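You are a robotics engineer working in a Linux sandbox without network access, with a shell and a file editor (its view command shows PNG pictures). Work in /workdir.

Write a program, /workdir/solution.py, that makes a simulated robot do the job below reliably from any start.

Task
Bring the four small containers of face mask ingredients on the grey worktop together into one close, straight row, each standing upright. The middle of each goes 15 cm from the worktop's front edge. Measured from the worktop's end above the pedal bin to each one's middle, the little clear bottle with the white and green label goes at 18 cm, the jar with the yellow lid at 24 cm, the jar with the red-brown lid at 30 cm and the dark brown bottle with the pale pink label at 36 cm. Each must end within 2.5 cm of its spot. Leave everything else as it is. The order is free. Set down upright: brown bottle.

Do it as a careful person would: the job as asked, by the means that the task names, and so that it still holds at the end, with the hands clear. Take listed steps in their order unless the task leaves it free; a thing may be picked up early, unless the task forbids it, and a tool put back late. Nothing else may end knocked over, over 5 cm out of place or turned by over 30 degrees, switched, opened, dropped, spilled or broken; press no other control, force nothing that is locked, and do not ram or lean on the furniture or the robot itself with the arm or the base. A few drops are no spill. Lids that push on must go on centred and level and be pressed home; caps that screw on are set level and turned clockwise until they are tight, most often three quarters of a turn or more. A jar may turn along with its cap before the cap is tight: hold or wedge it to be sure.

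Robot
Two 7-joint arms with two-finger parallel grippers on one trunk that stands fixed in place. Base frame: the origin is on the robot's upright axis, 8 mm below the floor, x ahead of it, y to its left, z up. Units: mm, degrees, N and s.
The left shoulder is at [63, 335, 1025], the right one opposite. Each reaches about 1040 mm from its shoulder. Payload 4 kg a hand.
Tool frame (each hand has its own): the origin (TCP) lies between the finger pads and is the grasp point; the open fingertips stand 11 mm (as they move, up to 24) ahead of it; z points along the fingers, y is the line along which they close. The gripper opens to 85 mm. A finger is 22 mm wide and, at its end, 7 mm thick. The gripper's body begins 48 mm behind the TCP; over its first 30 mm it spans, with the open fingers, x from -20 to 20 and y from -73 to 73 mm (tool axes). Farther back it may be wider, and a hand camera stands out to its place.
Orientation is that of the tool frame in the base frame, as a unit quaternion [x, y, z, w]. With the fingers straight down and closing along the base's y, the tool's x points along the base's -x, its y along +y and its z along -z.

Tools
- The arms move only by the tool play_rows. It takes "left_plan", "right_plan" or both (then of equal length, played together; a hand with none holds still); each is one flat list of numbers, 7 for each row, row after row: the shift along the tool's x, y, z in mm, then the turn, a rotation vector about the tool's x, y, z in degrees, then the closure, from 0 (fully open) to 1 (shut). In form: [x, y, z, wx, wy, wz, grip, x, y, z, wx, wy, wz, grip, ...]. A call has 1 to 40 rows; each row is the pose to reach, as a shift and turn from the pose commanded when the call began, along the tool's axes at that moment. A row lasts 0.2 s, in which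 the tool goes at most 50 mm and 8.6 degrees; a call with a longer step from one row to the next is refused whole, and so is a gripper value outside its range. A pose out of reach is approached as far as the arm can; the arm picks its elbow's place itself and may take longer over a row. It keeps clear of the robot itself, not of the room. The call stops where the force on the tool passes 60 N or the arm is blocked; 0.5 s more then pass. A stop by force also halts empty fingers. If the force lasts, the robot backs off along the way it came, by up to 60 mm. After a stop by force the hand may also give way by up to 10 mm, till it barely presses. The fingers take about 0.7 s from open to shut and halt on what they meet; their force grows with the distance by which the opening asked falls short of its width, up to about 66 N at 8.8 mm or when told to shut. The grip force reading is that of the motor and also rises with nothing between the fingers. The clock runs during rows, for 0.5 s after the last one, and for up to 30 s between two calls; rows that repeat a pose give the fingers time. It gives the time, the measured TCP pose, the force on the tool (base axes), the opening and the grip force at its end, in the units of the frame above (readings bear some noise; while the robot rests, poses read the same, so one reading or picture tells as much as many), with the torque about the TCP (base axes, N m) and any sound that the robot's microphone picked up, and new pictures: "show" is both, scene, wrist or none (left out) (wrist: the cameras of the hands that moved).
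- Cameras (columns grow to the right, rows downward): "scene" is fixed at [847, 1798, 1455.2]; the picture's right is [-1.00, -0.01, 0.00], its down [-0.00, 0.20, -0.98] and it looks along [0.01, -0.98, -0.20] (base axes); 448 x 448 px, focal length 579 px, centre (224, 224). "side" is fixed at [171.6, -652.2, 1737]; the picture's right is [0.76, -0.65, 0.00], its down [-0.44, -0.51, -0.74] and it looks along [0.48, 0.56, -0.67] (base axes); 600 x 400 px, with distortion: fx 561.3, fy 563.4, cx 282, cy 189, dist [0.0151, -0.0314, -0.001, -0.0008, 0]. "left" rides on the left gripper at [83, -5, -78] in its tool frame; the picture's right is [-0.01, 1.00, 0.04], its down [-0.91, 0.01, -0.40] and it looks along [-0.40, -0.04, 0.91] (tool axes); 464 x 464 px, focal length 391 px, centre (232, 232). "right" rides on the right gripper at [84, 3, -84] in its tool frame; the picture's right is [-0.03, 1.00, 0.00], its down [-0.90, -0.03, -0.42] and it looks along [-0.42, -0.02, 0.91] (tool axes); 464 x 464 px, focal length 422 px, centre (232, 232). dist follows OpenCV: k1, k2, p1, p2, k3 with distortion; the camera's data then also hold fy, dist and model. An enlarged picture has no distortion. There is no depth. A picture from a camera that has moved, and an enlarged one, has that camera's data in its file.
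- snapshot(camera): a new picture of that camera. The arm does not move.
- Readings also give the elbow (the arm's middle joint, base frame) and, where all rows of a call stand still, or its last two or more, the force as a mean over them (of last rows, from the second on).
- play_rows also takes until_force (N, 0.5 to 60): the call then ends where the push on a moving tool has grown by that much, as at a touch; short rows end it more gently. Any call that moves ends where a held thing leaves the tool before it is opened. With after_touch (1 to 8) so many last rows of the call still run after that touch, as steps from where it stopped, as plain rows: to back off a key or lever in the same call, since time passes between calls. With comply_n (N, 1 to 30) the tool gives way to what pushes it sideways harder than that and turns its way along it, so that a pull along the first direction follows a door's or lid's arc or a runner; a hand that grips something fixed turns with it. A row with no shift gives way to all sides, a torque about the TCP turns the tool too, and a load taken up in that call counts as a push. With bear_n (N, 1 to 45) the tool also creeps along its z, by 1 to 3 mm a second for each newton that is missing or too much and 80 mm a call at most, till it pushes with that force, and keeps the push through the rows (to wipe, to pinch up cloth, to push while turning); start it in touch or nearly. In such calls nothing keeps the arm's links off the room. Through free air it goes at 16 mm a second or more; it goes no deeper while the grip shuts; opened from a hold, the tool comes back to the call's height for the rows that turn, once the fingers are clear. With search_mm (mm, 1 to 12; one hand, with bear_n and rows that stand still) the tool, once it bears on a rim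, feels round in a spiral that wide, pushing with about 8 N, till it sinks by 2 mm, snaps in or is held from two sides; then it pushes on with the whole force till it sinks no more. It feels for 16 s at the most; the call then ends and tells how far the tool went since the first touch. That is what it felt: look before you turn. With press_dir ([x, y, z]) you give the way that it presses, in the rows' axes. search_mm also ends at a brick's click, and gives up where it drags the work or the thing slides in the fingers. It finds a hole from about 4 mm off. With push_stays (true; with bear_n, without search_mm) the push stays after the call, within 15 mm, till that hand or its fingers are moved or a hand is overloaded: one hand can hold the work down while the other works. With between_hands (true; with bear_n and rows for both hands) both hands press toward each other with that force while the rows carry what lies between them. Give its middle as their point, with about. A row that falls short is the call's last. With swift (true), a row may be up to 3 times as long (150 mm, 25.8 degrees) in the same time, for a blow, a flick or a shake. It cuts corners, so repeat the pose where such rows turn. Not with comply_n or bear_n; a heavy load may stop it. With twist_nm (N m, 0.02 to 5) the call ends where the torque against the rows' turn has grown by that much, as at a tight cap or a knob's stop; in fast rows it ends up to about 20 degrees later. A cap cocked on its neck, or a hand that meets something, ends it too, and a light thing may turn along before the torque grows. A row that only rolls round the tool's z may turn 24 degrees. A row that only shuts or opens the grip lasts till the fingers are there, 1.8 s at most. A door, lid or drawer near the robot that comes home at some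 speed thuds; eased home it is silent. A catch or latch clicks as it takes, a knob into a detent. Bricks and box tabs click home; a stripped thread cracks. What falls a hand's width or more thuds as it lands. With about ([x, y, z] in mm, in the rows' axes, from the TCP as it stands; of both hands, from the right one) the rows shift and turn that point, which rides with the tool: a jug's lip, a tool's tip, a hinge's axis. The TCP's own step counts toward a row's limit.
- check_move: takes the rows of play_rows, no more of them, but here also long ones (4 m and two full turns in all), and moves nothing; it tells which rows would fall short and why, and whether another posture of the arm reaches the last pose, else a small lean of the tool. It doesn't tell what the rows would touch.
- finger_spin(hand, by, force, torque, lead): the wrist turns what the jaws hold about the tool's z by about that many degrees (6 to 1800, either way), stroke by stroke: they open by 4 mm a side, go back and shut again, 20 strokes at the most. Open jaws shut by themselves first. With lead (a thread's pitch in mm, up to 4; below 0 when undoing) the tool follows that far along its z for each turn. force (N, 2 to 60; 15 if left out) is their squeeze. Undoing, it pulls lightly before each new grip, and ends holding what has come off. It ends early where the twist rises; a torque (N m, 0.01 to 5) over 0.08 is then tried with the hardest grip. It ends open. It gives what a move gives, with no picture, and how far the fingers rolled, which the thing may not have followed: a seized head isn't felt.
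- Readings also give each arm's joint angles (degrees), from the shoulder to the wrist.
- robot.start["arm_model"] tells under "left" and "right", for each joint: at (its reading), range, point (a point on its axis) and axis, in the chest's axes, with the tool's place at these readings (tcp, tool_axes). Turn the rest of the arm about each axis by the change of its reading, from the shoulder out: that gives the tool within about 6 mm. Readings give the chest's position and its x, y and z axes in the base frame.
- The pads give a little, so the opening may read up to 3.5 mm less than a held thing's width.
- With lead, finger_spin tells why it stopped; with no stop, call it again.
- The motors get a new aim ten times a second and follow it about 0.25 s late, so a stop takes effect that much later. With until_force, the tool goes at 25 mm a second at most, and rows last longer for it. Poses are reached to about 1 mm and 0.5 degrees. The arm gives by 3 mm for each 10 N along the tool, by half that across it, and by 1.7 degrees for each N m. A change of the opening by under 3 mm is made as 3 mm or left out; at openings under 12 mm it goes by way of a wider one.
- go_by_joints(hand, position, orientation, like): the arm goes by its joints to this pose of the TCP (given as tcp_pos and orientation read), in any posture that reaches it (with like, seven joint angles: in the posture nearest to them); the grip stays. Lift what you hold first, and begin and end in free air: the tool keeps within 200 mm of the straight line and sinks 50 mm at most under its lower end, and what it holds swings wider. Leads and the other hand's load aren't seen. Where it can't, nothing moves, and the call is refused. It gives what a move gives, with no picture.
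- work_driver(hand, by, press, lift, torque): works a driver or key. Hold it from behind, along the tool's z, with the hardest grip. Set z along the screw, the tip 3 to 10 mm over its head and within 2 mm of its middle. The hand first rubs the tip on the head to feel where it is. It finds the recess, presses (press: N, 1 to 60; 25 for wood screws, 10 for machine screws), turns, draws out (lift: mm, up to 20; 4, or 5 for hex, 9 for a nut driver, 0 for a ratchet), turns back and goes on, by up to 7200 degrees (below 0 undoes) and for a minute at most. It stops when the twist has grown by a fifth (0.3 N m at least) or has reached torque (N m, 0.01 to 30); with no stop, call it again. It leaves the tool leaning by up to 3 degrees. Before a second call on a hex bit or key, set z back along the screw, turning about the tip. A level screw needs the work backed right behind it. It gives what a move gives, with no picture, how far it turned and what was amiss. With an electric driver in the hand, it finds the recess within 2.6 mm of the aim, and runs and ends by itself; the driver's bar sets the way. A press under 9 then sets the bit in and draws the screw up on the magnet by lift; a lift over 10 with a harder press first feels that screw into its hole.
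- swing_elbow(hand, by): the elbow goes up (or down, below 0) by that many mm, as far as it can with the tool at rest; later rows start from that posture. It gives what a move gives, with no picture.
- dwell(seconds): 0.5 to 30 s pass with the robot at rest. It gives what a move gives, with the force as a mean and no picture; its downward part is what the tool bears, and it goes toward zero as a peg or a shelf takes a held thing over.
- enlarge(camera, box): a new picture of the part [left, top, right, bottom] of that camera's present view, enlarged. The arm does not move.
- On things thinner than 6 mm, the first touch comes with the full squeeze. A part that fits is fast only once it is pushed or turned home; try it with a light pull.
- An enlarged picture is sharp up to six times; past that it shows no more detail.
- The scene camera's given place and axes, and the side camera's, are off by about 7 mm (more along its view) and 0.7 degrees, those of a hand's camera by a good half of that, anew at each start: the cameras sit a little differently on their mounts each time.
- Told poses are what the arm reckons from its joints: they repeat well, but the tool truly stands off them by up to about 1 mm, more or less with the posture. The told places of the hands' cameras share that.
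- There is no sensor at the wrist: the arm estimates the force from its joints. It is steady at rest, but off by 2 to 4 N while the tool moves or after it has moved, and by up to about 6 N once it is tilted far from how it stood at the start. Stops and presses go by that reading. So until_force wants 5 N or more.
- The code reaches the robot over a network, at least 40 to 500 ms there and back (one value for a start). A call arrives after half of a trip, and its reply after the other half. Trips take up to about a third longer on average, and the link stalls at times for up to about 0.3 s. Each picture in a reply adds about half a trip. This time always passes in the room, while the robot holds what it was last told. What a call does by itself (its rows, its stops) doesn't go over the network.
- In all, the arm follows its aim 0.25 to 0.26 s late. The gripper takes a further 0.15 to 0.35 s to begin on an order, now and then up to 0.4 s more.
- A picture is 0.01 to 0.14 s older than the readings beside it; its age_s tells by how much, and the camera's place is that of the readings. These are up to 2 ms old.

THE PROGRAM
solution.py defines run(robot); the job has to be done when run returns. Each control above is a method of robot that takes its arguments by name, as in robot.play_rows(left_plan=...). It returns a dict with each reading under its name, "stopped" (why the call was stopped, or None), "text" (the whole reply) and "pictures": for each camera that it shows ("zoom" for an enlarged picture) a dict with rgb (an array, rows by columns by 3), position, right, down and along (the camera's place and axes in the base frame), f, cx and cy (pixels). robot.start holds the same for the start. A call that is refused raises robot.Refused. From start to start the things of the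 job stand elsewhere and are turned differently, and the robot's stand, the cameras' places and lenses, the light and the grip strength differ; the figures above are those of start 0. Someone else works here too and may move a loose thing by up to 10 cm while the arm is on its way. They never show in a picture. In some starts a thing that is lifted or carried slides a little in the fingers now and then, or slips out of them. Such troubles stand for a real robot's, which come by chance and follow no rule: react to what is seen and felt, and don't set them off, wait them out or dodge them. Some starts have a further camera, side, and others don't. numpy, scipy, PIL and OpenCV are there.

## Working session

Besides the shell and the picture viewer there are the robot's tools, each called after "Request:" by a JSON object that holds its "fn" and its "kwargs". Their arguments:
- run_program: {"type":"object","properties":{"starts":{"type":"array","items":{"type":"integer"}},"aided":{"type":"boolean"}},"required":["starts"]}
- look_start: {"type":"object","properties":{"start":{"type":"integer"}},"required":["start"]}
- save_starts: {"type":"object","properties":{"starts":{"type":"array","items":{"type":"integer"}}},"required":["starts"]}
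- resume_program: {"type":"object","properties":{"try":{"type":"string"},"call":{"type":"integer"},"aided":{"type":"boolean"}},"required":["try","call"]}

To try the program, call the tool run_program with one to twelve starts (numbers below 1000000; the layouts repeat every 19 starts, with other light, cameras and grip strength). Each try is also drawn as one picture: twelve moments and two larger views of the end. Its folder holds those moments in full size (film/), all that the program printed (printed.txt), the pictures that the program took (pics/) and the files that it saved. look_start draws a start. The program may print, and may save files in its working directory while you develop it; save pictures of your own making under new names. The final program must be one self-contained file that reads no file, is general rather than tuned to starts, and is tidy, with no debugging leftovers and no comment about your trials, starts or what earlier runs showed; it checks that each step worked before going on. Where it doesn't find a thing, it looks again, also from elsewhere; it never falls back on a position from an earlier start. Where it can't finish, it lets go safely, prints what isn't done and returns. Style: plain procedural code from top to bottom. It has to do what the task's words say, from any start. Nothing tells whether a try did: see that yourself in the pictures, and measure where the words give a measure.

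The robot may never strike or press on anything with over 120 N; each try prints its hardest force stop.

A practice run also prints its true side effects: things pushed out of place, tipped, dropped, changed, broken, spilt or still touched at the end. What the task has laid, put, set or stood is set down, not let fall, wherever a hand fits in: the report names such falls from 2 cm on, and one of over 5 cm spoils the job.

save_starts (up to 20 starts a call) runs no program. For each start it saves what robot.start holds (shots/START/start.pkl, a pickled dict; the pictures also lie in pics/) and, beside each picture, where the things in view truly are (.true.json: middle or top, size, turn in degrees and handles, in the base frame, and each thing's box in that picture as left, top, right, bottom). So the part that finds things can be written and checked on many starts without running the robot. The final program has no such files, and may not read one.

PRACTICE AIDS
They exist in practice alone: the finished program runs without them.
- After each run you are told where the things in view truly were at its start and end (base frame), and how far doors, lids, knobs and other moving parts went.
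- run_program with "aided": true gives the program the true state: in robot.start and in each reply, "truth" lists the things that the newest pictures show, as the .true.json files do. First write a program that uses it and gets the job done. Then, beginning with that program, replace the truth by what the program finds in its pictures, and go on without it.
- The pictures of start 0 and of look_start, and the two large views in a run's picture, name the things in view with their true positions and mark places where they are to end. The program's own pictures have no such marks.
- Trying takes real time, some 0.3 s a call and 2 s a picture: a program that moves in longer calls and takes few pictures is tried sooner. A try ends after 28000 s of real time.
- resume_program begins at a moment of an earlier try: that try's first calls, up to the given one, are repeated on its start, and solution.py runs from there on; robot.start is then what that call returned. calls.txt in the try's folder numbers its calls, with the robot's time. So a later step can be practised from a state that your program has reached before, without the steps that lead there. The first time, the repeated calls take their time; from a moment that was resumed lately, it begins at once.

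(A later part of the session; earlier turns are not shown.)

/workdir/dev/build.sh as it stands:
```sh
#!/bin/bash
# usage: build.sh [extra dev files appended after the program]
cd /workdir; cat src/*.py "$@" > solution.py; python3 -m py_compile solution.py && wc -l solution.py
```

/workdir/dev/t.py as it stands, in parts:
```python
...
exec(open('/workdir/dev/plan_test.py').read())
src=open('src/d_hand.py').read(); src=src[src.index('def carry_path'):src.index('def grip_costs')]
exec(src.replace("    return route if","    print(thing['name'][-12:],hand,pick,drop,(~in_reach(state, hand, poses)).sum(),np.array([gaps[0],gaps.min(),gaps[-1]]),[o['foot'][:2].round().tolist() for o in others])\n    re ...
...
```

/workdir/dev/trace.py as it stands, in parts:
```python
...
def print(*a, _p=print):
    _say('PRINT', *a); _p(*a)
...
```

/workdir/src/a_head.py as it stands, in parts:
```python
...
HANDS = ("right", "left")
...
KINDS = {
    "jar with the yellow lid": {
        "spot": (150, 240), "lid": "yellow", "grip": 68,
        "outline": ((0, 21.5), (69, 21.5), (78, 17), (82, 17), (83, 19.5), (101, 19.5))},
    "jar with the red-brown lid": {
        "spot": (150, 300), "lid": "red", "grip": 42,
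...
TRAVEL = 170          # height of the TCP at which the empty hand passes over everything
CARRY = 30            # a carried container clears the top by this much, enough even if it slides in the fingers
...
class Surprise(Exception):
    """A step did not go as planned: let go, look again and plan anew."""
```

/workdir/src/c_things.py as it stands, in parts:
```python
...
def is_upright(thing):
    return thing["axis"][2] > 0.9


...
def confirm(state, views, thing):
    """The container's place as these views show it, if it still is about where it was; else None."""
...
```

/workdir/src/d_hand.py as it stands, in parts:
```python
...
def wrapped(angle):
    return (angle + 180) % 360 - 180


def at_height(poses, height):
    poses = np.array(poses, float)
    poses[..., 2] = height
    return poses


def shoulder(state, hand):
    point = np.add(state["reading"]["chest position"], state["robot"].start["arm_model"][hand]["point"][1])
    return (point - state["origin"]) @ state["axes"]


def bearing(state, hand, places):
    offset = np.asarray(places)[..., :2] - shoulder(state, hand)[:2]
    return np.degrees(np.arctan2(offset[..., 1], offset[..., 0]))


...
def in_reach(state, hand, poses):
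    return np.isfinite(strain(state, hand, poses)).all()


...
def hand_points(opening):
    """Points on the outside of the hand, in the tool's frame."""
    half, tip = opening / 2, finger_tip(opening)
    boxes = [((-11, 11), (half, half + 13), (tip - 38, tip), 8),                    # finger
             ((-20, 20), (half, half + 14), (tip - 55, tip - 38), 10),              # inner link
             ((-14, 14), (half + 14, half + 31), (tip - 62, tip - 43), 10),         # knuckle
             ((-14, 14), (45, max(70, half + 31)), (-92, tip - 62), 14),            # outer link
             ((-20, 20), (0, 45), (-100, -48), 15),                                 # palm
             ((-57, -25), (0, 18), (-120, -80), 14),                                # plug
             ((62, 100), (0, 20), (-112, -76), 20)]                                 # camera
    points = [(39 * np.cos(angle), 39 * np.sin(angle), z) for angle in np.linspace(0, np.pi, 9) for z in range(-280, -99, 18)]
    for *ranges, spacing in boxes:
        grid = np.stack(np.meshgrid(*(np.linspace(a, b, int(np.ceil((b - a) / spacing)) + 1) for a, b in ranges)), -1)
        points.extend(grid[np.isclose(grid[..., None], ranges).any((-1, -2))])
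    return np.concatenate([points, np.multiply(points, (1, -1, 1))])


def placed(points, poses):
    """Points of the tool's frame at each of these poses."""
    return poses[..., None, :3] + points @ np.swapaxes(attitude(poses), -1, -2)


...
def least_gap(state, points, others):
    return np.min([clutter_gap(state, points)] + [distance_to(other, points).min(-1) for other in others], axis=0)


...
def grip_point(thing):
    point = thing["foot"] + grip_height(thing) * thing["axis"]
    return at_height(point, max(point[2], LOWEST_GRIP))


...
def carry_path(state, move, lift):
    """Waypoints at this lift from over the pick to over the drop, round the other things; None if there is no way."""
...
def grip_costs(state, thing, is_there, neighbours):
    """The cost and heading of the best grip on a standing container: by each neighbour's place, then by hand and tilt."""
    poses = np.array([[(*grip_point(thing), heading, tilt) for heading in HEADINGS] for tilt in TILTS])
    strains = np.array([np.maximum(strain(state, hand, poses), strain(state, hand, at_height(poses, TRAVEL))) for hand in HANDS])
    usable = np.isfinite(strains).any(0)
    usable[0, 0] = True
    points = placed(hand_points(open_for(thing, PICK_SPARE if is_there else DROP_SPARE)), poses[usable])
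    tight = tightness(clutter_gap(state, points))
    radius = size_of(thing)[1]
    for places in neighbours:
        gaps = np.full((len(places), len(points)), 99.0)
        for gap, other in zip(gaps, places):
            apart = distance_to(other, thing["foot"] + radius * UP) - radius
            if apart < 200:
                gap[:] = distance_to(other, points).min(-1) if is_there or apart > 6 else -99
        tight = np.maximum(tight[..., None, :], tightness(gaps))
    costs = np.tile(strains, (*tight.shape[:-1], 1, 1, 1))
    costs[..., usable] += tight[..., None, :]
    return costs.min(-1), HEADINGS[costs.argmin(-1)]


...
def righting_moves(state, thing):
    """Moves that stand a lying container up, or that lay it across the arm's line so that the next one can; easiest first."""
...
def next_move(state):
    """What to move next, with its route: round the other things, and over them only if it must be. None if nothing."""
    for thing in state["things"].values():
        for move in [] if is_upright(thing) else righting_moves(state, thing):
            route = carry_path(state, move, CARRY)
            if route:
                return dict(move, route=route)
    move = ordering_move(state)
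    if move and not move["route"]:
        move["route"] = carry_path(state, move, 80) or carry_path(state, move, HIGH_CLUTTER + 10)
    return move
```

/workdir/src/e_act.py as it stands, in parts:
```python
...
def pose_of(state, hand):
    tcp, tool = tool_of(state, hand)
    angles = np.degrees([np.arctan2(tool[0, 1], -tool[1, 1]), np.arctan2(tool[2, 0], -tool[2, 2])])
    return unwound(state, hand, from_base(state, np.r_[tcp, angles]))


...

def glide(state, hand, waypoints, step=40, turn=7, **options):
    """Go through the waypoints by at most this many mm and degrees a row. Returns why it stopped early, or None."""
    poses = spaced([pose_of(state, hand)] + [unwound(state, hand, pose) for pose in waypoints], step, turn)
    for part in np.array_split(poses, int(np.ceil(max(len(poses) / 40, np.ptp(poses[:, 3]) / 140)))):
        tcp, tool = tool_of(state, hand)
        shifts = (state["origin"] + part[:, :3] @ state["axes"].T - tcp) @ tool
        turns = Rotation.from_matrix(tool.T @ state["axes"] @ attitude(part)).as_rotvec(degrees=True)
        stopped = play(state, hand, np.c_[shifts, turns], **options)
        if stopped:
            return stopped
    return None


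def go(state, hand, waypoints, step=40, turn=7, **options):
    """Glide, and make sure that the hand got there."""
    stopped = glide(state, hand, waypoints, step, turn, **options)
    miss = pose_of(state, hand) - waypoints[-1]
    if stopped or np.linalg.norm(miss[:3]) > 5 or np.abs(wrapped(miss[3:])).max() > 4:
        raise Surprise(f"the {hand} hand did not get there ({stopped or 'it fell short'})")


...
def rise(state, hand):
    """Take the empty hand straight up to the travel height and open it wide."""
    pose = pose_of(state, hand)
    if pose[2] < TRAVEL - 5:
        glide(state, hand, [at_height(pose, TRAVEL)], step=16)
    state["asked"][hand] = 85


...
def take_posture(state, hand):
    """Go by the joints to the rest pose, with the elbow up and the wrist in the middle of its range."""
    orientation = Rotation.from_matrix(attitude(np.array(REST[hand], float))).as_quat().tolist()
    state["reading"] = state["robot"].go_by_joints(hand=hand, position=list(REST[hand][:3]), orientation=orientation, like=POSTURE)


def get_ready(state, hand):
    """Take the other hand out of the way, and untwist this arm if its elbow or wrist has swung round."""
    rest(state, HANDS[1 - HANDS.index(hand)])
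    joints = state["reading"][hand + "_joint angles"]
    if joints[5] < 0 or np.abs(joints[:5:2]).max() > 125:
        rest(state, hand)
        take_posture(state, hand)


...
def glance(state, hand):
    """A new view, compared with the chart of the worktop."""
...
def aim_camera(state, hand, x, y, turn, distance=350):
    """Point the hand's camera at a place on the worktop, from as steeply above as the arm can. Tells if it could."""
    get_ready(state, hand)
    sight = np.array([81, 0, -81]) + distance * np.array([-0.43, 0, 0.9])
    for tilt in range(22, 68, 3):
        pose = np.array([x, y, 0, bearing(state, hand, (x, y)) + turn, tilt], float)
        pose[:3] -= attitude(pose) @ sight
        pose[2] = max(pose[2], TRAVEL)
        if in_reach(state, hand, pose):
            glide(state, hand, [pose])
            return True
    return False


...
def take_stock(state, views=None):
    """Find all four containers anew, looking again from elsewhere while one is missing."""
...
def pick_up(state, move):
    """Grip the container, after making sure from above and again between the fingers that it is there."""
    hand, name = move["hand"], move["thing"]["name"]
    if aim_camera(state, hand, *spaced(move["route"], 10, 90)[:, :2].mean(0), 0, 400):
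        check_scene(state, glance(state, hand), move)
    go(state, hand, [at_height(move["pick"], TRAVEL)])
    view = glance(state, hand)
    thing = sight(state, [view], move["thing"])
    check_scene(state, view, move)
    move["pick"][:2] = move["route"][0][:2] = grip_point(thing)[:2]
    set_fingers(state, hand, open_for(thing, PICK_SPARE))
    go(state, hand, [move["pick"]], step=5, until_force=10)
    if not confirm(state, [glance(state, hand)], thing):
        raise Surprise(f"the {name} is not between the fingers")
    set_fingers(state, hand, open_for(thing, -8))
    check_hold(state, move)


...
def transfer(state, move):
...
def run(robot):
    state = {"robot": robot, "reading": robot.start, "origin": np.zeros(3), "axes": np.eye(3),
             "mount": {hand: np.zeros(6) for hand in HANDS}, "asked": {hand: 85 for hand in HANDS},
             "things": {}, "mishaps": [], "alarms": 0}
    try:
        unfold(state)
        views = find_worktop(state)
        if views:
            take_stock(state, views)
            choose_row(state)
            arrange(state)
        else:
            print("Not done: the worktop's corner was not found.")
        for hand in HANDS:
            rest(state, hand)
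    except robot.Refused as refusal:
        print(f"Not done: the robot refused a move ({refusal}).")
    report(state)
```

```bash
cd /workdir && python3 - <<'E'
p='src/d_hand.py'; s=open(p).read()
s=s.replace('''             ((62, 100), (0, 20), (-112, -76), 20)]                                 # camera''','''             ((39, 72), (0, 47), (-168, -138), 17),                                 # block on the wrist
             ((62, 102), (0, 24), (-112, -74), 20)]                                 # camera''')
s=s.replace('''    usable = np.isfinite(strains).any(0)
''','''    strains += 0 if is_upright(thing) else np.inf
    usable = np.isfinite(strains).any(0)
''')
s=s.replace('''        for move in [] if is_upright(thing) else righting_moves(state, thing):
            route = carry_path(state, move, CARRY)
            if route:
''','''        for move in righting_moves(state, thing) if state["rightings"] < 7 and not is_upright(thing) else []:
            route = carry_path(state, move, CARRY)
            if route:
                state["rightings"] += 1
''')
open(p,'w').write(s)

p='src/e_act.py'; s=open(p).read()
s=s.replace('''        if stopped:
            return stopped
    return None
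''','''        miss = pose_of(state, hand) - part[-1]
        if stopped or np.linalg.norm(miss[:3]) > 5 or np.abs(wrapped(miss[3:])).max() > 3:
            return stopped or "it fell short"
    return None
''')
s=s.replace('''    miss = pose_of(state, hand) - waypoints[-1]
    if stopped or np.linalg.norm(miss[:3]) > 5 or np.abs(wrapped(miss[3:])).max() > 4:
        raise Surprise(f"the {hand} hand did not get there ({stopped or 'it fell short'})")''','''    if stopped:
        raise Surprise(f"the {hand} hand did not get there ({stopped})")''')
s=s.replace("step=40, turn=7, **options","step=40, turn=5.5, **options")
s=s.replace('''    """Take the empty hand straight up to the travel height and open it wide."""
    pose = pose_of(state, hand)
    if pose[2] < TRAVEL - 5:
        glide(state, hand, [at_height(pose, TRAVEL)], step=16)
    state["asked"][hand] = 85
''','''    """Take the empty hand straight up to the travel height, open it wide and bring its camera to the upper side."""
    pose = pose_of(state, hand)
    if pose[2] < TRAVEL - 5:
        glide(state, hand, [at_height(pose, TRAVEL)], step=16)
    state["asked"][hand] = 85
    if pose[4] < 0:
        glide(state, hand, [np.r_[0.8 * pose[:2] + 0.2 * shoulder(state, hand)[:2], TRAVEL + 50, pose[3], 25]])
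''')
s=s.replace('''            glide(state, hand, [pose])
            return True
    return False''','''            if not glide(state, hand, [pose]):
                return True
            take_posture(state, hand)
            return not glide(state, hand, [pose])
    return False''')
s=s.replace('''    if not confirm(state, [glance(state, hand)], thing):''','''    if is_upright(thing) and not confirm(state, [glance(state, hand)], thing):''')
s=s.replace('"alarms": 0}','"alarms": 0, "rightings": 0}')
s=s.replace('''    """Go by the joints to the rest pose, with the elbow up and the wrist in the middle of its range."""
''','''    """Go by the joints to the rest pose, with the elbow up and the wrist in the middle of its range."""
''')
open(p,'w').write(s)
E
grep -n "def aim_camera" -A18 src/e_act.py
cat > dev/topple.py <<'E'

# practice only: lay one container on its side first, to exercise the recovery
_choose_row = choose_row
def choose_row(state):
    _choose_row(state)
    rng = np.random.default_rng(int(abs(state['robot'].start['left_tcp_pos'][0]) * 10))
    for _ in range(60):
        name = list(KINDS)[rng.choice((0, 1, 2, 2, 3, 3))]
        thing = state['things'][name]; others = [t for t in state['things'].values() if t is not thing]
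        costs, headings = grip_costs(state, thing, True, [[o] for o in others])
        h = rng.integers(2); hand = HANDS[h]; place = rng.uniform((80, 100), (170, 400)); side = rng.choice((-90, -75, 75, 90))
        move = dict(hand=hand, thing=thing, goal=None, others=others, pick=np.r_[grip_point(thing), headings[0, 0, 0, h, 4], 45],
                    drop=np.r_[place, 30, bearing(state, hand, place) + side, -45])
        if costs[0, 0, 0, h, 4] > 1 or not in_reach(state, hand, at_height(move['drop'], TRAVEL)) or least_gap(state, placed(hand_points(60), move['drop']), others) < 15: continue
        move['route'] = carry_path(state, move, 50)
        if move['route']:
            print('laying', name, hand, place.round(), side)
            try: transfer(state, move)
            except Surprise: take_stock(state)
            break
E
```

```text
119:def aim_camera(state, hand, x, y, turn, distance=350):
120-    """Point the hand's camera at a place on the worktop, from as steeply above as the arm can. Tells if it could."""
121-    get_ready(state, hand)
122-    sight = np.array([81, 0, -81]) + distance * np.array([-0.43, 0, 0.9])
123-    for tilt in range(22, 68, 3):
124-        pose = np.array([x, y, 0, bearing(state, hand, (x, y)) + turn, tilt], float)
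125-        pose[:3] -= attitude(pose) @ sight
126-        pose[2] = max(pose[2], TRAVEL)
127-        if in_reach(state, hand, pose):
128-            if not glide(state, hand, [pose]):
129-                return True
130-            take_posture(state, hand)
131-            return not glide(state, hand, [pose])
132-    return False
133-
134-
135-def tour(state, attempt):
136-    """Views of the whole working area; each further attempt looks from somewhat elsewhere."""
137-    dx, dy, distance = ((0, 0, 350), (25, 30, 380), (-25, -25, 400))[attempt % 3]
```

```bash
cd /workdir && python3 - <<'E'
p='src/e_act.py'; s=open(p).read()
s=s.replace('''            if not glide(state, hand, [pose]):
                return True
            take_posture(state, hand)
            return not glide(state, hand, [pose])
    return False''','''            glide(state, hand, [pose])
            return True
    return False''')
s=s.replace('''        if stopped or np.linalg.norm(miss[:3]) > 5 or np.abs(wrapped(miss[3:])).max() > 3:
            return stopped or "it fell short"
''','''        if stopped:
            return stopped
        if np.linalg.norm(miss[:3]) > 5 or np.abs(wrapped(miss[3:])).max() > 3:
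            state["cramped"].add(hand)
            return "it fell short"
''')
s=s.replace('''and untwist this arm if its elbow or wrist has swung round."""''','''and untwist this arm if it fell short or its elbow or wrist has swung round."""''')
s=s.replace('''    if joints[5] < 0 or np.abs(joints[:5:2]).max() > 125:
''','''    if hand in state["cramped"] or joints[5] < 0 or np.abs(joints[:5:2]).max() > 135:
        state["cramped"].discard(hand)
''')
s=s.replace('"rightings": 0}','"rightings": 0, "cramped": set()}')
open(p,'w').write(s)
E
bash dev/build.sh dev/trace.py dev/topple.py
```

```text
1268 solution.py
```

Request:
{"fn": "run_program", "kwargs": {"starts": [2,15,16,17,18], "aided": true}}

```text
start 2: the program ran to its end; ended at 1000 s after 451 calls; force stops 0; side effects: essential oil tipped; picture: runs/012_start2/film.png
truly, at the start (base frame, mm): oil dropper bottle middle [515.0, -163.0, 942.0], turned -45.0 degrees; right sink unit worktop top [895.0, -56.0, 902.0], turned -135.0 degrees; spice jar middle [852.0, 53.0, 952.0], turned -51.0 degrees; turmeric jar middle [791.0, 126.0, 938.0], turned -45.0 degrees; rose water bottle middle [546.0, -228.0, 953.0], turned 90.0 degrees; lid middle [515.0, -163.0, 976.0], turned -45.0 degrees; lid middle [546.0, -228.0, 998.0], turned 90.0 degrees
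truly, at the end (base frame, mm): oil dropper bottle middle [527.0, -91.0, 917.0], turned 25.0 degrees; right sink unit worktop top [895.0, -56.0, 902.0], turned -135.0 degrees; spice jar middle [658.0, -68.0, 952.0], turned -6.0 degrees; turmeric jar middle [702.0, -25.0, 938.0], turned -45.0 degrees; rose water bottle middle [743.0, 16.0, 953.0], turned 150.0 degrees
truly, parts that move: right sink unit cupboard door turns from 0 (shut) to 94 (open) degrees: 0 at the start, 0 to 0 on the way, 0 at the end
laying clear bottle right [ 84. 139.] 90
Looking again: the clear bottle does not stand on its spot.
Looking again: the clear bottle does not stand on its spot.
Looking again: the clear bottle does not stand on its spot.
Done: the jar with the yellow lid stands 1 mm from its spot.
Done: the jar with the red-brown lid stands 1 mm from its spot.
Done: the brown bottle stands 0 mm from its spot.
Not done: the clear bottle lies on its side.

start 15: the program ran to its end; ended at 526 s after 250 calls; force stops 0; side effects: none; picture: runs/012_start15/film.png
truly, at the start (base frame, mm): oil dropper bottle middle [518.0, -11.0, 951.0], turned -41.0 degrees; right sink unit worktop top [893.0, 62.0, 911.0], turned -131.0 degrees; spice jar middle [761.0, 220.0, 961.0], turned -67.0 degrees; turmeric jar middle [770.0, 300.0, 947.0], turned -41.0 degrees; rose water bottle middle [624.0, -146.0, 962.0], turned -39.0 degrees; lid middle [518.0, -11.0, 985.0], turned -41.0 degrees; lid middle [624.0, -146.0, 1007.0], turned -39.0 degrees
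truly, at the end (base frame, mm): oil dropper bottle middle [619.0, -14.0, 951.0], turned -10.0 degrees; right sink unit worktop top [893.0, 62.0, 911.0], turned -131.0 degrees; spice jar middle [658.0, 32.0, 961.0], turned -178.0 degrees; turmeric jar middle [697.0, 78.0, 947.0], turned -70.0 degrees; rose water bottle middle [624.0, -146.0, 962.0], turned -39.0 degrees; lid middle [624.0, -146.0, 1007.0], turned -39.0 degrees
truly, parts that move: right sink unit cupboard door turns from 0 (shut) to 94 (open) degrees: 0 at the start, 0 to 0 on the way, 0 at the end; left sink unit cupboard door turns from 0 (shut) to 94 (open) degrees: 0 at the start, 0 to 0 on the way, 0 at the end
laying jar with the yellow lid left [ 93. 255.] 90
Looking again: it found no way there; nothing moved.
Looking again: the brown bottle is not where it should be.
Looking again: the brown bottle does not stand on its spot.
Looking again: the brown bottle is not where it should be.
Done: the jar with the yellow lid stands 1 mm from its spot.
Done: the jar with the red-brown lid stands 1 mm from its spot.
Not done: the brown bottle stands 293 mm from its spot.
Done: the clear bottle stands 1 mm from its spot.

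start 16: the program ran to its end; ended at 287 s after 121 calls; force stops 0; side effects: none; picture: runs/012_start16/film.png
truly, at the start (base frame, mm): oil dropper bottle middle [666.0, -185.0, 957.0], turned 6.0 degrees; right sink unit worktop top [870.0, 134.0, 917.0], turned -84.0 degrees; spice jar middle [747.0, 213.0, 967.0], turned -109.0 degrees; turmeric jar middle [611.0, 212.0, 953.0], turned 6.0 degrees; rose water bottle middle [798.0, -250.0, 968.0], turned 42.0 degrees; lid middle [611.0, 212.0, 986.0], turned 6.0 degrees; lid middle [747.0, 213.0, 1011.0], turned -109.0 degrees; yellow sponge middle [718.0, 341.0, 933.0]; lid middle [666.0, -185.0, 991.0], turned 6.0 degrees
truly, at the end (base frame, mm): oil dropper bottle middle [737.0, -118.0, 957.0], turned 13.0 degrees; right sink unit worktop top [870.0, 134.0, 917.0], turned -84.0 degrees; spice jar middle [731.0, -58.0, 967.0], turned -157.0 degrees; turmeric jar middle [724.0, 1.0, 953.0], turned -16.0 degrees; rose water bottle middle [717.0, 60.0, 968.0], turned 7.0 degrees; yellow sponge middle [718.0, 341.0, 933.0]
truly, parts that move: left sink unit cupboard door turns from 0 (shut) to 94 (open) degrees: 0 at the start, 0 to 0 on the way, 0 at the end
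Done: the jar with the yellow lid stands 1 mm from its spot.
Done: the jar with the red-brown lid stands 0 mm from its spot.
Done: the brown bottle stands 1 mm from its spot.
Done: the clear bottle stands 0 mm from its spot.

start 17: the program ran to its end; ended at 458 s after 214 calls; force stops 0; side effects: none; picture: runs/012_start17/film.png
truly, at the start (base frame, mm): oil dropper bottle middle [539.0, -101.0, 955.0], turned -45.0 degrees; right sink unit worktop top [930.0, -2.0, 916.0], turned -135.0 degrees; spice jar middle [757.0, 55.0, 965.0], turned 7.0 degrees; turmeric jar middle [814.0, 191.0, 952.0], turned -45.0 degrees; rose water bottle middle [564.0, -182.0, 967.0], turned 64.0 degrees; lid middle [539.0, -101.0, 990.0], turned -45.0 degrees; lid middle [564.0, -182.0, 1012.0], turned 64.0 degrees; lid middle [757.0, 55.0, 1010.0], turned 7.0 degrees
truly, at the end (base frame, mm): oil dropper bottle middle [651.0, -57.0, 955.0], turned -99.0 degrees; right sink unit worktop top [930.0, -2.0, 916.0], turned -135.0 degrees; spice jar middle [693.0, -14.0, 965.0], turned -111.0 degrees; turmeric jar middle [735.0, 28.0, 952.0], turned -67.0 degrees; rose water bottle middle [779.0, 70.0, 967.0], turned 60.0 degrees
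truly, parts that move: right sink unit cupboard door turns from 0 (shut) to 94 (open) degrees: 0 at the start, 0 to 0 on the way, 0 at the end
laying clear bottle right [131. 149.] 90
Done: the jar with the yellow lid stands 0 mm from its spot.
Done: the jar with the red-brown lid stands 1 mm from its spot.
Done: the brown bottle stands 2 mm from its spot.
Done: the clear bottle stands 1 mm from its spot.

start 18: the program ran to its end; ended at 281 s after 108 calls; force stops 0; side effects: none; picture: runs/012_start18/film.png
truly, at the start (base frame, mm): oil dropper bottle middle [572.0, -77.0, 960.0], turned -42.0 degrees; right sink unit worktop top [953.0, -8.0, 920.0], turned -132.0 degrees; spice jar middle [810.0, 128.0, 970.0], turned -144.0 degrees; turmeric jar middle [831.0, 227.0, 956.0], turned -42.0 degrees; rose water bottle middle [597.0, -167.0, 971.0], turned 97.0 degrees; lid middle [597.0, -167.0, 1016.0], turned 97.0 degrees; lid middle [572.0, -77.0, 994.0], turned -42.0 degrees
truly, at the end (base frame, mm): oil dropper bottle middle [678.0, -76.0, 960.0], turned -50.0 degrees; right sink unit worktop top [953.0, -8.0, 920.0], turned -132.0 degrees; spice jar middle [719.0, -32.0, 970.0], turned -54.0 degrees; turmeric jar middle [758.0, 13.0, 956.0], turned 25.0 degrees; rose water bottle middle [798.0, 57.0, 971.0], turned 97.0 degrees
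truly, parts that move: left sink unit cupboard door turns from 0 (shut) to 94 (open) degrees: 0 at the start, 0 to 0 on the way, 0 at the end
Done: the jar with the yellow lid stands 1 mm from its spot.
Done: the jar with the red-brown lid stands 0 mm from its spot.
Done: the brown bottle stands 1 mm from its spot.
Done: the clear bottle stands 0 mm from its spot.
```

```bash
cd /workdir && grep "MOVE clear\|found clear" runs/012_start2/trace.txt | head -12 | cut -c1-150; n=$(grep -n "MOVE clear" runs/012_start2/trace.txt | sed -n 2p | cut -d: -f1); sed -n "$n,$((n+17))p" runs/012_start2/trace.txt | sed 's/ spi\[.*//' | cut -c1-190; echo; grep "MOVE\|found brown\|PRINT\|confirm False\|BLOCKED" runs/012_start15/trace.txt | cut -c1-150 | head -24; grep -B4 "found no way" runs/012_start15/trace.txt | cut -c1-200
```

```text
found clear bottle [116.5  70.    0. ] [0. 0. 1.] scale 1. 1. [0.91 0.   0.61 0.97] 2.13
found clear bottle [125.3 128.3  15.7] [-0.96  0.29  0.  ] scale 1. 1. [0.98 0.   0.61 0.95] 3.7
MOVE clear bottle right [ 89.9 139.1  28.  343.   25. ] [ 75.  130.   28.  -17.2  25. ] 0.09
found clear bottle [110.8 122.3  15.7] [-0.96  0.29  0.  ] scale 1. 1. [0.99 0.   0.61 0.95] 3.4
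MOVE clear bottle right [ 75.4 133.1  28.  343.   25. ] [ 75.  130.   28.  -17.2  25. ] 0.09
found clear bottle [111.3 117.3  15.7] [-0.96  0.29  0.  ] scale 1. 1. [0.98 0.   0.61 0.95] 3.3
MOVE clear bottle right [ 75.9 128.1  28.  343.   25. ] [ 75.  130.   28.  -17.2  25. ] 0.09
found clear bottle [110.3 119.3  15.7] [-0.96  0.29  0.  ] scale 1. 1. [0.97 0.   0.6  0.95] 3.1
MOVE clear bottle right [ 74.9 130.1  28.  343.   25. ] [ 75.  130.   28.  -17.2  25. ] 0.08
found clear bottle [109.8 119.8  15.7] [-0.96  0.29  0.  ] scale 1. 0.98 [0.97 0.   0.59 0.95] 2.84
MOVE clear bottle right [ 74.4 130.6  28.  343.   25. ] [ 75.  130.   28.  -17.2  25. ] 0.08
found clear bottle [110.8 119.8  15.7] [-0.96  0.29  0.  ] scale 1. 1. [0.97 0.   0.6  0.95] 2.99
MOVE clear bottle right [ 75.4 133.1  28.  343.   25. ] [ 75.  130.   28.  -17.2  25. ] 0.09
  t 252.3 l 14  [-322.9  384.1  349.2   45.4   27.9] open 85. 0. F [ 0.5 -0.1  1.7] J [ 12. -11.  16.  85.   1.  78.   5.] 
  t 254.9 r 10  [ 69.8 112.  292.5  72.9  21.9] open 84.7 0.1 F [ 1.   1.5 -3.3] J [-10.  17. -53.  70.  18.  78. -12.] 
  photo 42 oil[75, 133, 17]/90
  t 259.6 r 19  [ 75.8 133.7 170.9 -17.1  25.2] open 84.7 0. F [0.3 0.8 0.2] J [  29.   35.  -25.   61.   37.   96. -112.] 
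  photo 43 oil[75, 133, 17]/90
confirm True clear bottle [0.5 0.  0. ] 0.99 [0.99 0.   0.6  0.89]
  t 261.5 r 3  [ 76.1 133.7 170.8 -17.1  25.2] open 53.9 0.1 F [0.1 0.7 0.2] J [  29.   35.  -25.   61.   37.   96. -112.] 
  t 268.3 r 31 {'until_force': 10} [ 75.1 132.8  28.  -17.2  24.8] open 53.9 0.1 F [-0.1  0.3  1.4] J [  28.   41.  -23.   78.   39.   77. -123.] 
  t 270.6 r 3  [ 74.9 132.9  28.1 -17.2  24.8] open 31.5 49.1 F [0.  0.2 1.3] J [  28.   41.  -23.   78.   39.   77. -123.] 
  t 272.8 r 8  [ 75.3 132.5  58.3 -16.9  25. ] open 31.5 48.6 F [-1.4  1.8 -0.5] J [  27.   39.  -25.   75.   39.   81. -121.] 
  t 274. r 3  [ 75.5 130.   57.8 -16.9  25. ] open 31.5 48.1 F [-1.5  0.5 -0.2] J [  27.   39.  -25.   76.   39.   80. -121.] 
  photo 44 oil[76, 130, 46]/90
  t 278.2 r 16 {'until_force': 8} [ 75.2 129.7  28.  -16.9  25. ] open 31.5 48.5 F [-1.5  2.2  1. ] J [  28.   41.  -24.   79.   40.   77. -124.] stopped in row 16 (right hand): the force on
  t 279.9 r 3  [ 75.2 129.7  28.1 -16.9  25. ] open 45.1 0. F [-1.2  2.4  0.4] J [  28.   41.  -24.   79.   40.   77. -124.] 
  t 282.6 r 11  [ 75.8 129.3 170.3 -16.9  25. ] open 45.1 0.1 F [-1.1 -0.1 -2.2] J [  28.   35.  -24.   62.   37.   96. -112.] 
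  t 288.1 r 24  [ 94.8  47.2 242.3 103.6  22.2] open 85. 0.1 F [-0.1  1.2 -3.1] J [-34.  14. -56.  84.  -2.  71.  38.] 
  photo 45 oil[75, 128, 17]/90

found brown bottle [241.5  82.    0. ] [0. 0. 1.] scale 0.98 0.95 [1.   0.   0.58 0.92] 2.17
PRINT laying jar with the yellow lid left [ 93. 255.] 90
found brown bottle [241.5  82.    0. ] [0. 0. 1.] scale 0.98 0.74 [1.   0.19 0.59 0.93] 3.9
MOVE jar with the yellow lid left [105.6 256.   28.  287.   55. ] [ 75.  290.   62.  109.8 -35. ] 0.08
PRINT Looking again: it found no way there; nothing moved.
found brown bottle [241.  82.   0.] [0. 0. 1.] scale 1. 0.95 [1.   0.   0.58 0.93] 2.13
MOVE jar with the yellow lid right [ 77.5 284.5  68.   75.   30. ] [ 55.  210.   68.   82.5  30. ] 4.8
MOVE jar with the red-brown lid left [ 62. 516.  42.  45.  30.] [150. 300.  42.  15.  30.] 4.8
MOVE jar with the yellow lid right [ 55.5 209.8  68.   82.5  30. ] [150.  240.   68.   82.5  30. ] 4.2
MOVE clear bottle right [ 72.  116.   43.   52.5  30. ] [150.  180.   43.   82.5  30. ] 4.8
MOVE none 4.8
confirm False brown bottle [-89.2 218.2   0. ] 1. [1.   0.   0.74 0.95]
PRINT Looking again: the brown bottle is not where it should be.
found brown bottle [241.5  82.    0. ] [0. 0. 1.] scale 1. 0.97 [1.   0.   0.59 0.94] 2.17
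MOVE none 4.4
PRINT Looking again: the brown bottle does not stand on its spot.
found brown bottle [241.  82.   0.] [0. 0. 1.] scale 1. 0.96 [1.   0.   0.59 0.93] 2.23
MOVE none 4.5
confirm False brown bottle [-89.5 218.5   0. ] 1. [1.   0.   0.77 0.95]
PRINT Looking again: the brown bottle is not where it should be.
found brown bottle [242.  82.   0.] [0. 0. 1.] scale 0.98 0.97 [1.   0.   0.59 0.92] 2.19
PRINT Done: the jar with the yellow lid stands 1 mm from its spot.
PRINT Done: the jar with the red-brown lid stands 1 mm from its spot.
PRINT Not done: the brown bottle stands 293 mm from its spot.
  t 190.2 l 3  [ 74.7 290.2  65.9 109.9 -35.4] open 57.4 0.1 F [ 0.6  0.3 -0.8] J [ -16.   67.  -75.   48. -152.  -89.   79.] 
  t 192.5 l 9  [ 75.1 289.9 170.2 109.9 -35.4] open 57.4 0.2 F [ 0.7 -0.2 -0.5] J [  -9.   62.  -77.   30. -152. -104.   78.] 
  t 195.7 l 13  [-39.3 249.6 219.9 110.   25.2] open 85.1 0.1 F [-1.9  0.7 -0.7] J [  10.   36.  -54.   60. -130. -110.   61.] 
  t 199.6 l 15  [-242.8  348.3  340.2   40.1   27.9] open 85.1 0.1 F [-0.4 -0.1 -0.2] J [ -84.   32. -130.   83. -136.  -93.  146.] 
PRINT Looking again: it found no way there; nothing moved.
```

```bash
cd /workdir && grep -A14 "found no way" runs/012_start15/trace.txt | grep " l " | cut -c1-160 | head -3; grep -n "go_by\|refus" runs/012_start15/calls.txt; python3 dev/clut.py runs/012_start{15,16,18} runs/010_start{13,14} runs/008_start{10,11,12}
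```

```text
  t 234.9 l 12  [ 83.1 522.6 236.4  37.2  31. ] open 85.1 0.2 F [-1.8  1.   0.2] J [ -2.  40. -13.  40.  10.  70.  -4.] 
1:1 7.5 s go_by_joints
2:2 15.3 s go_by_joints
101:101 231.8 s go_by_joints
143:143 334.0 s go_by_joints
```

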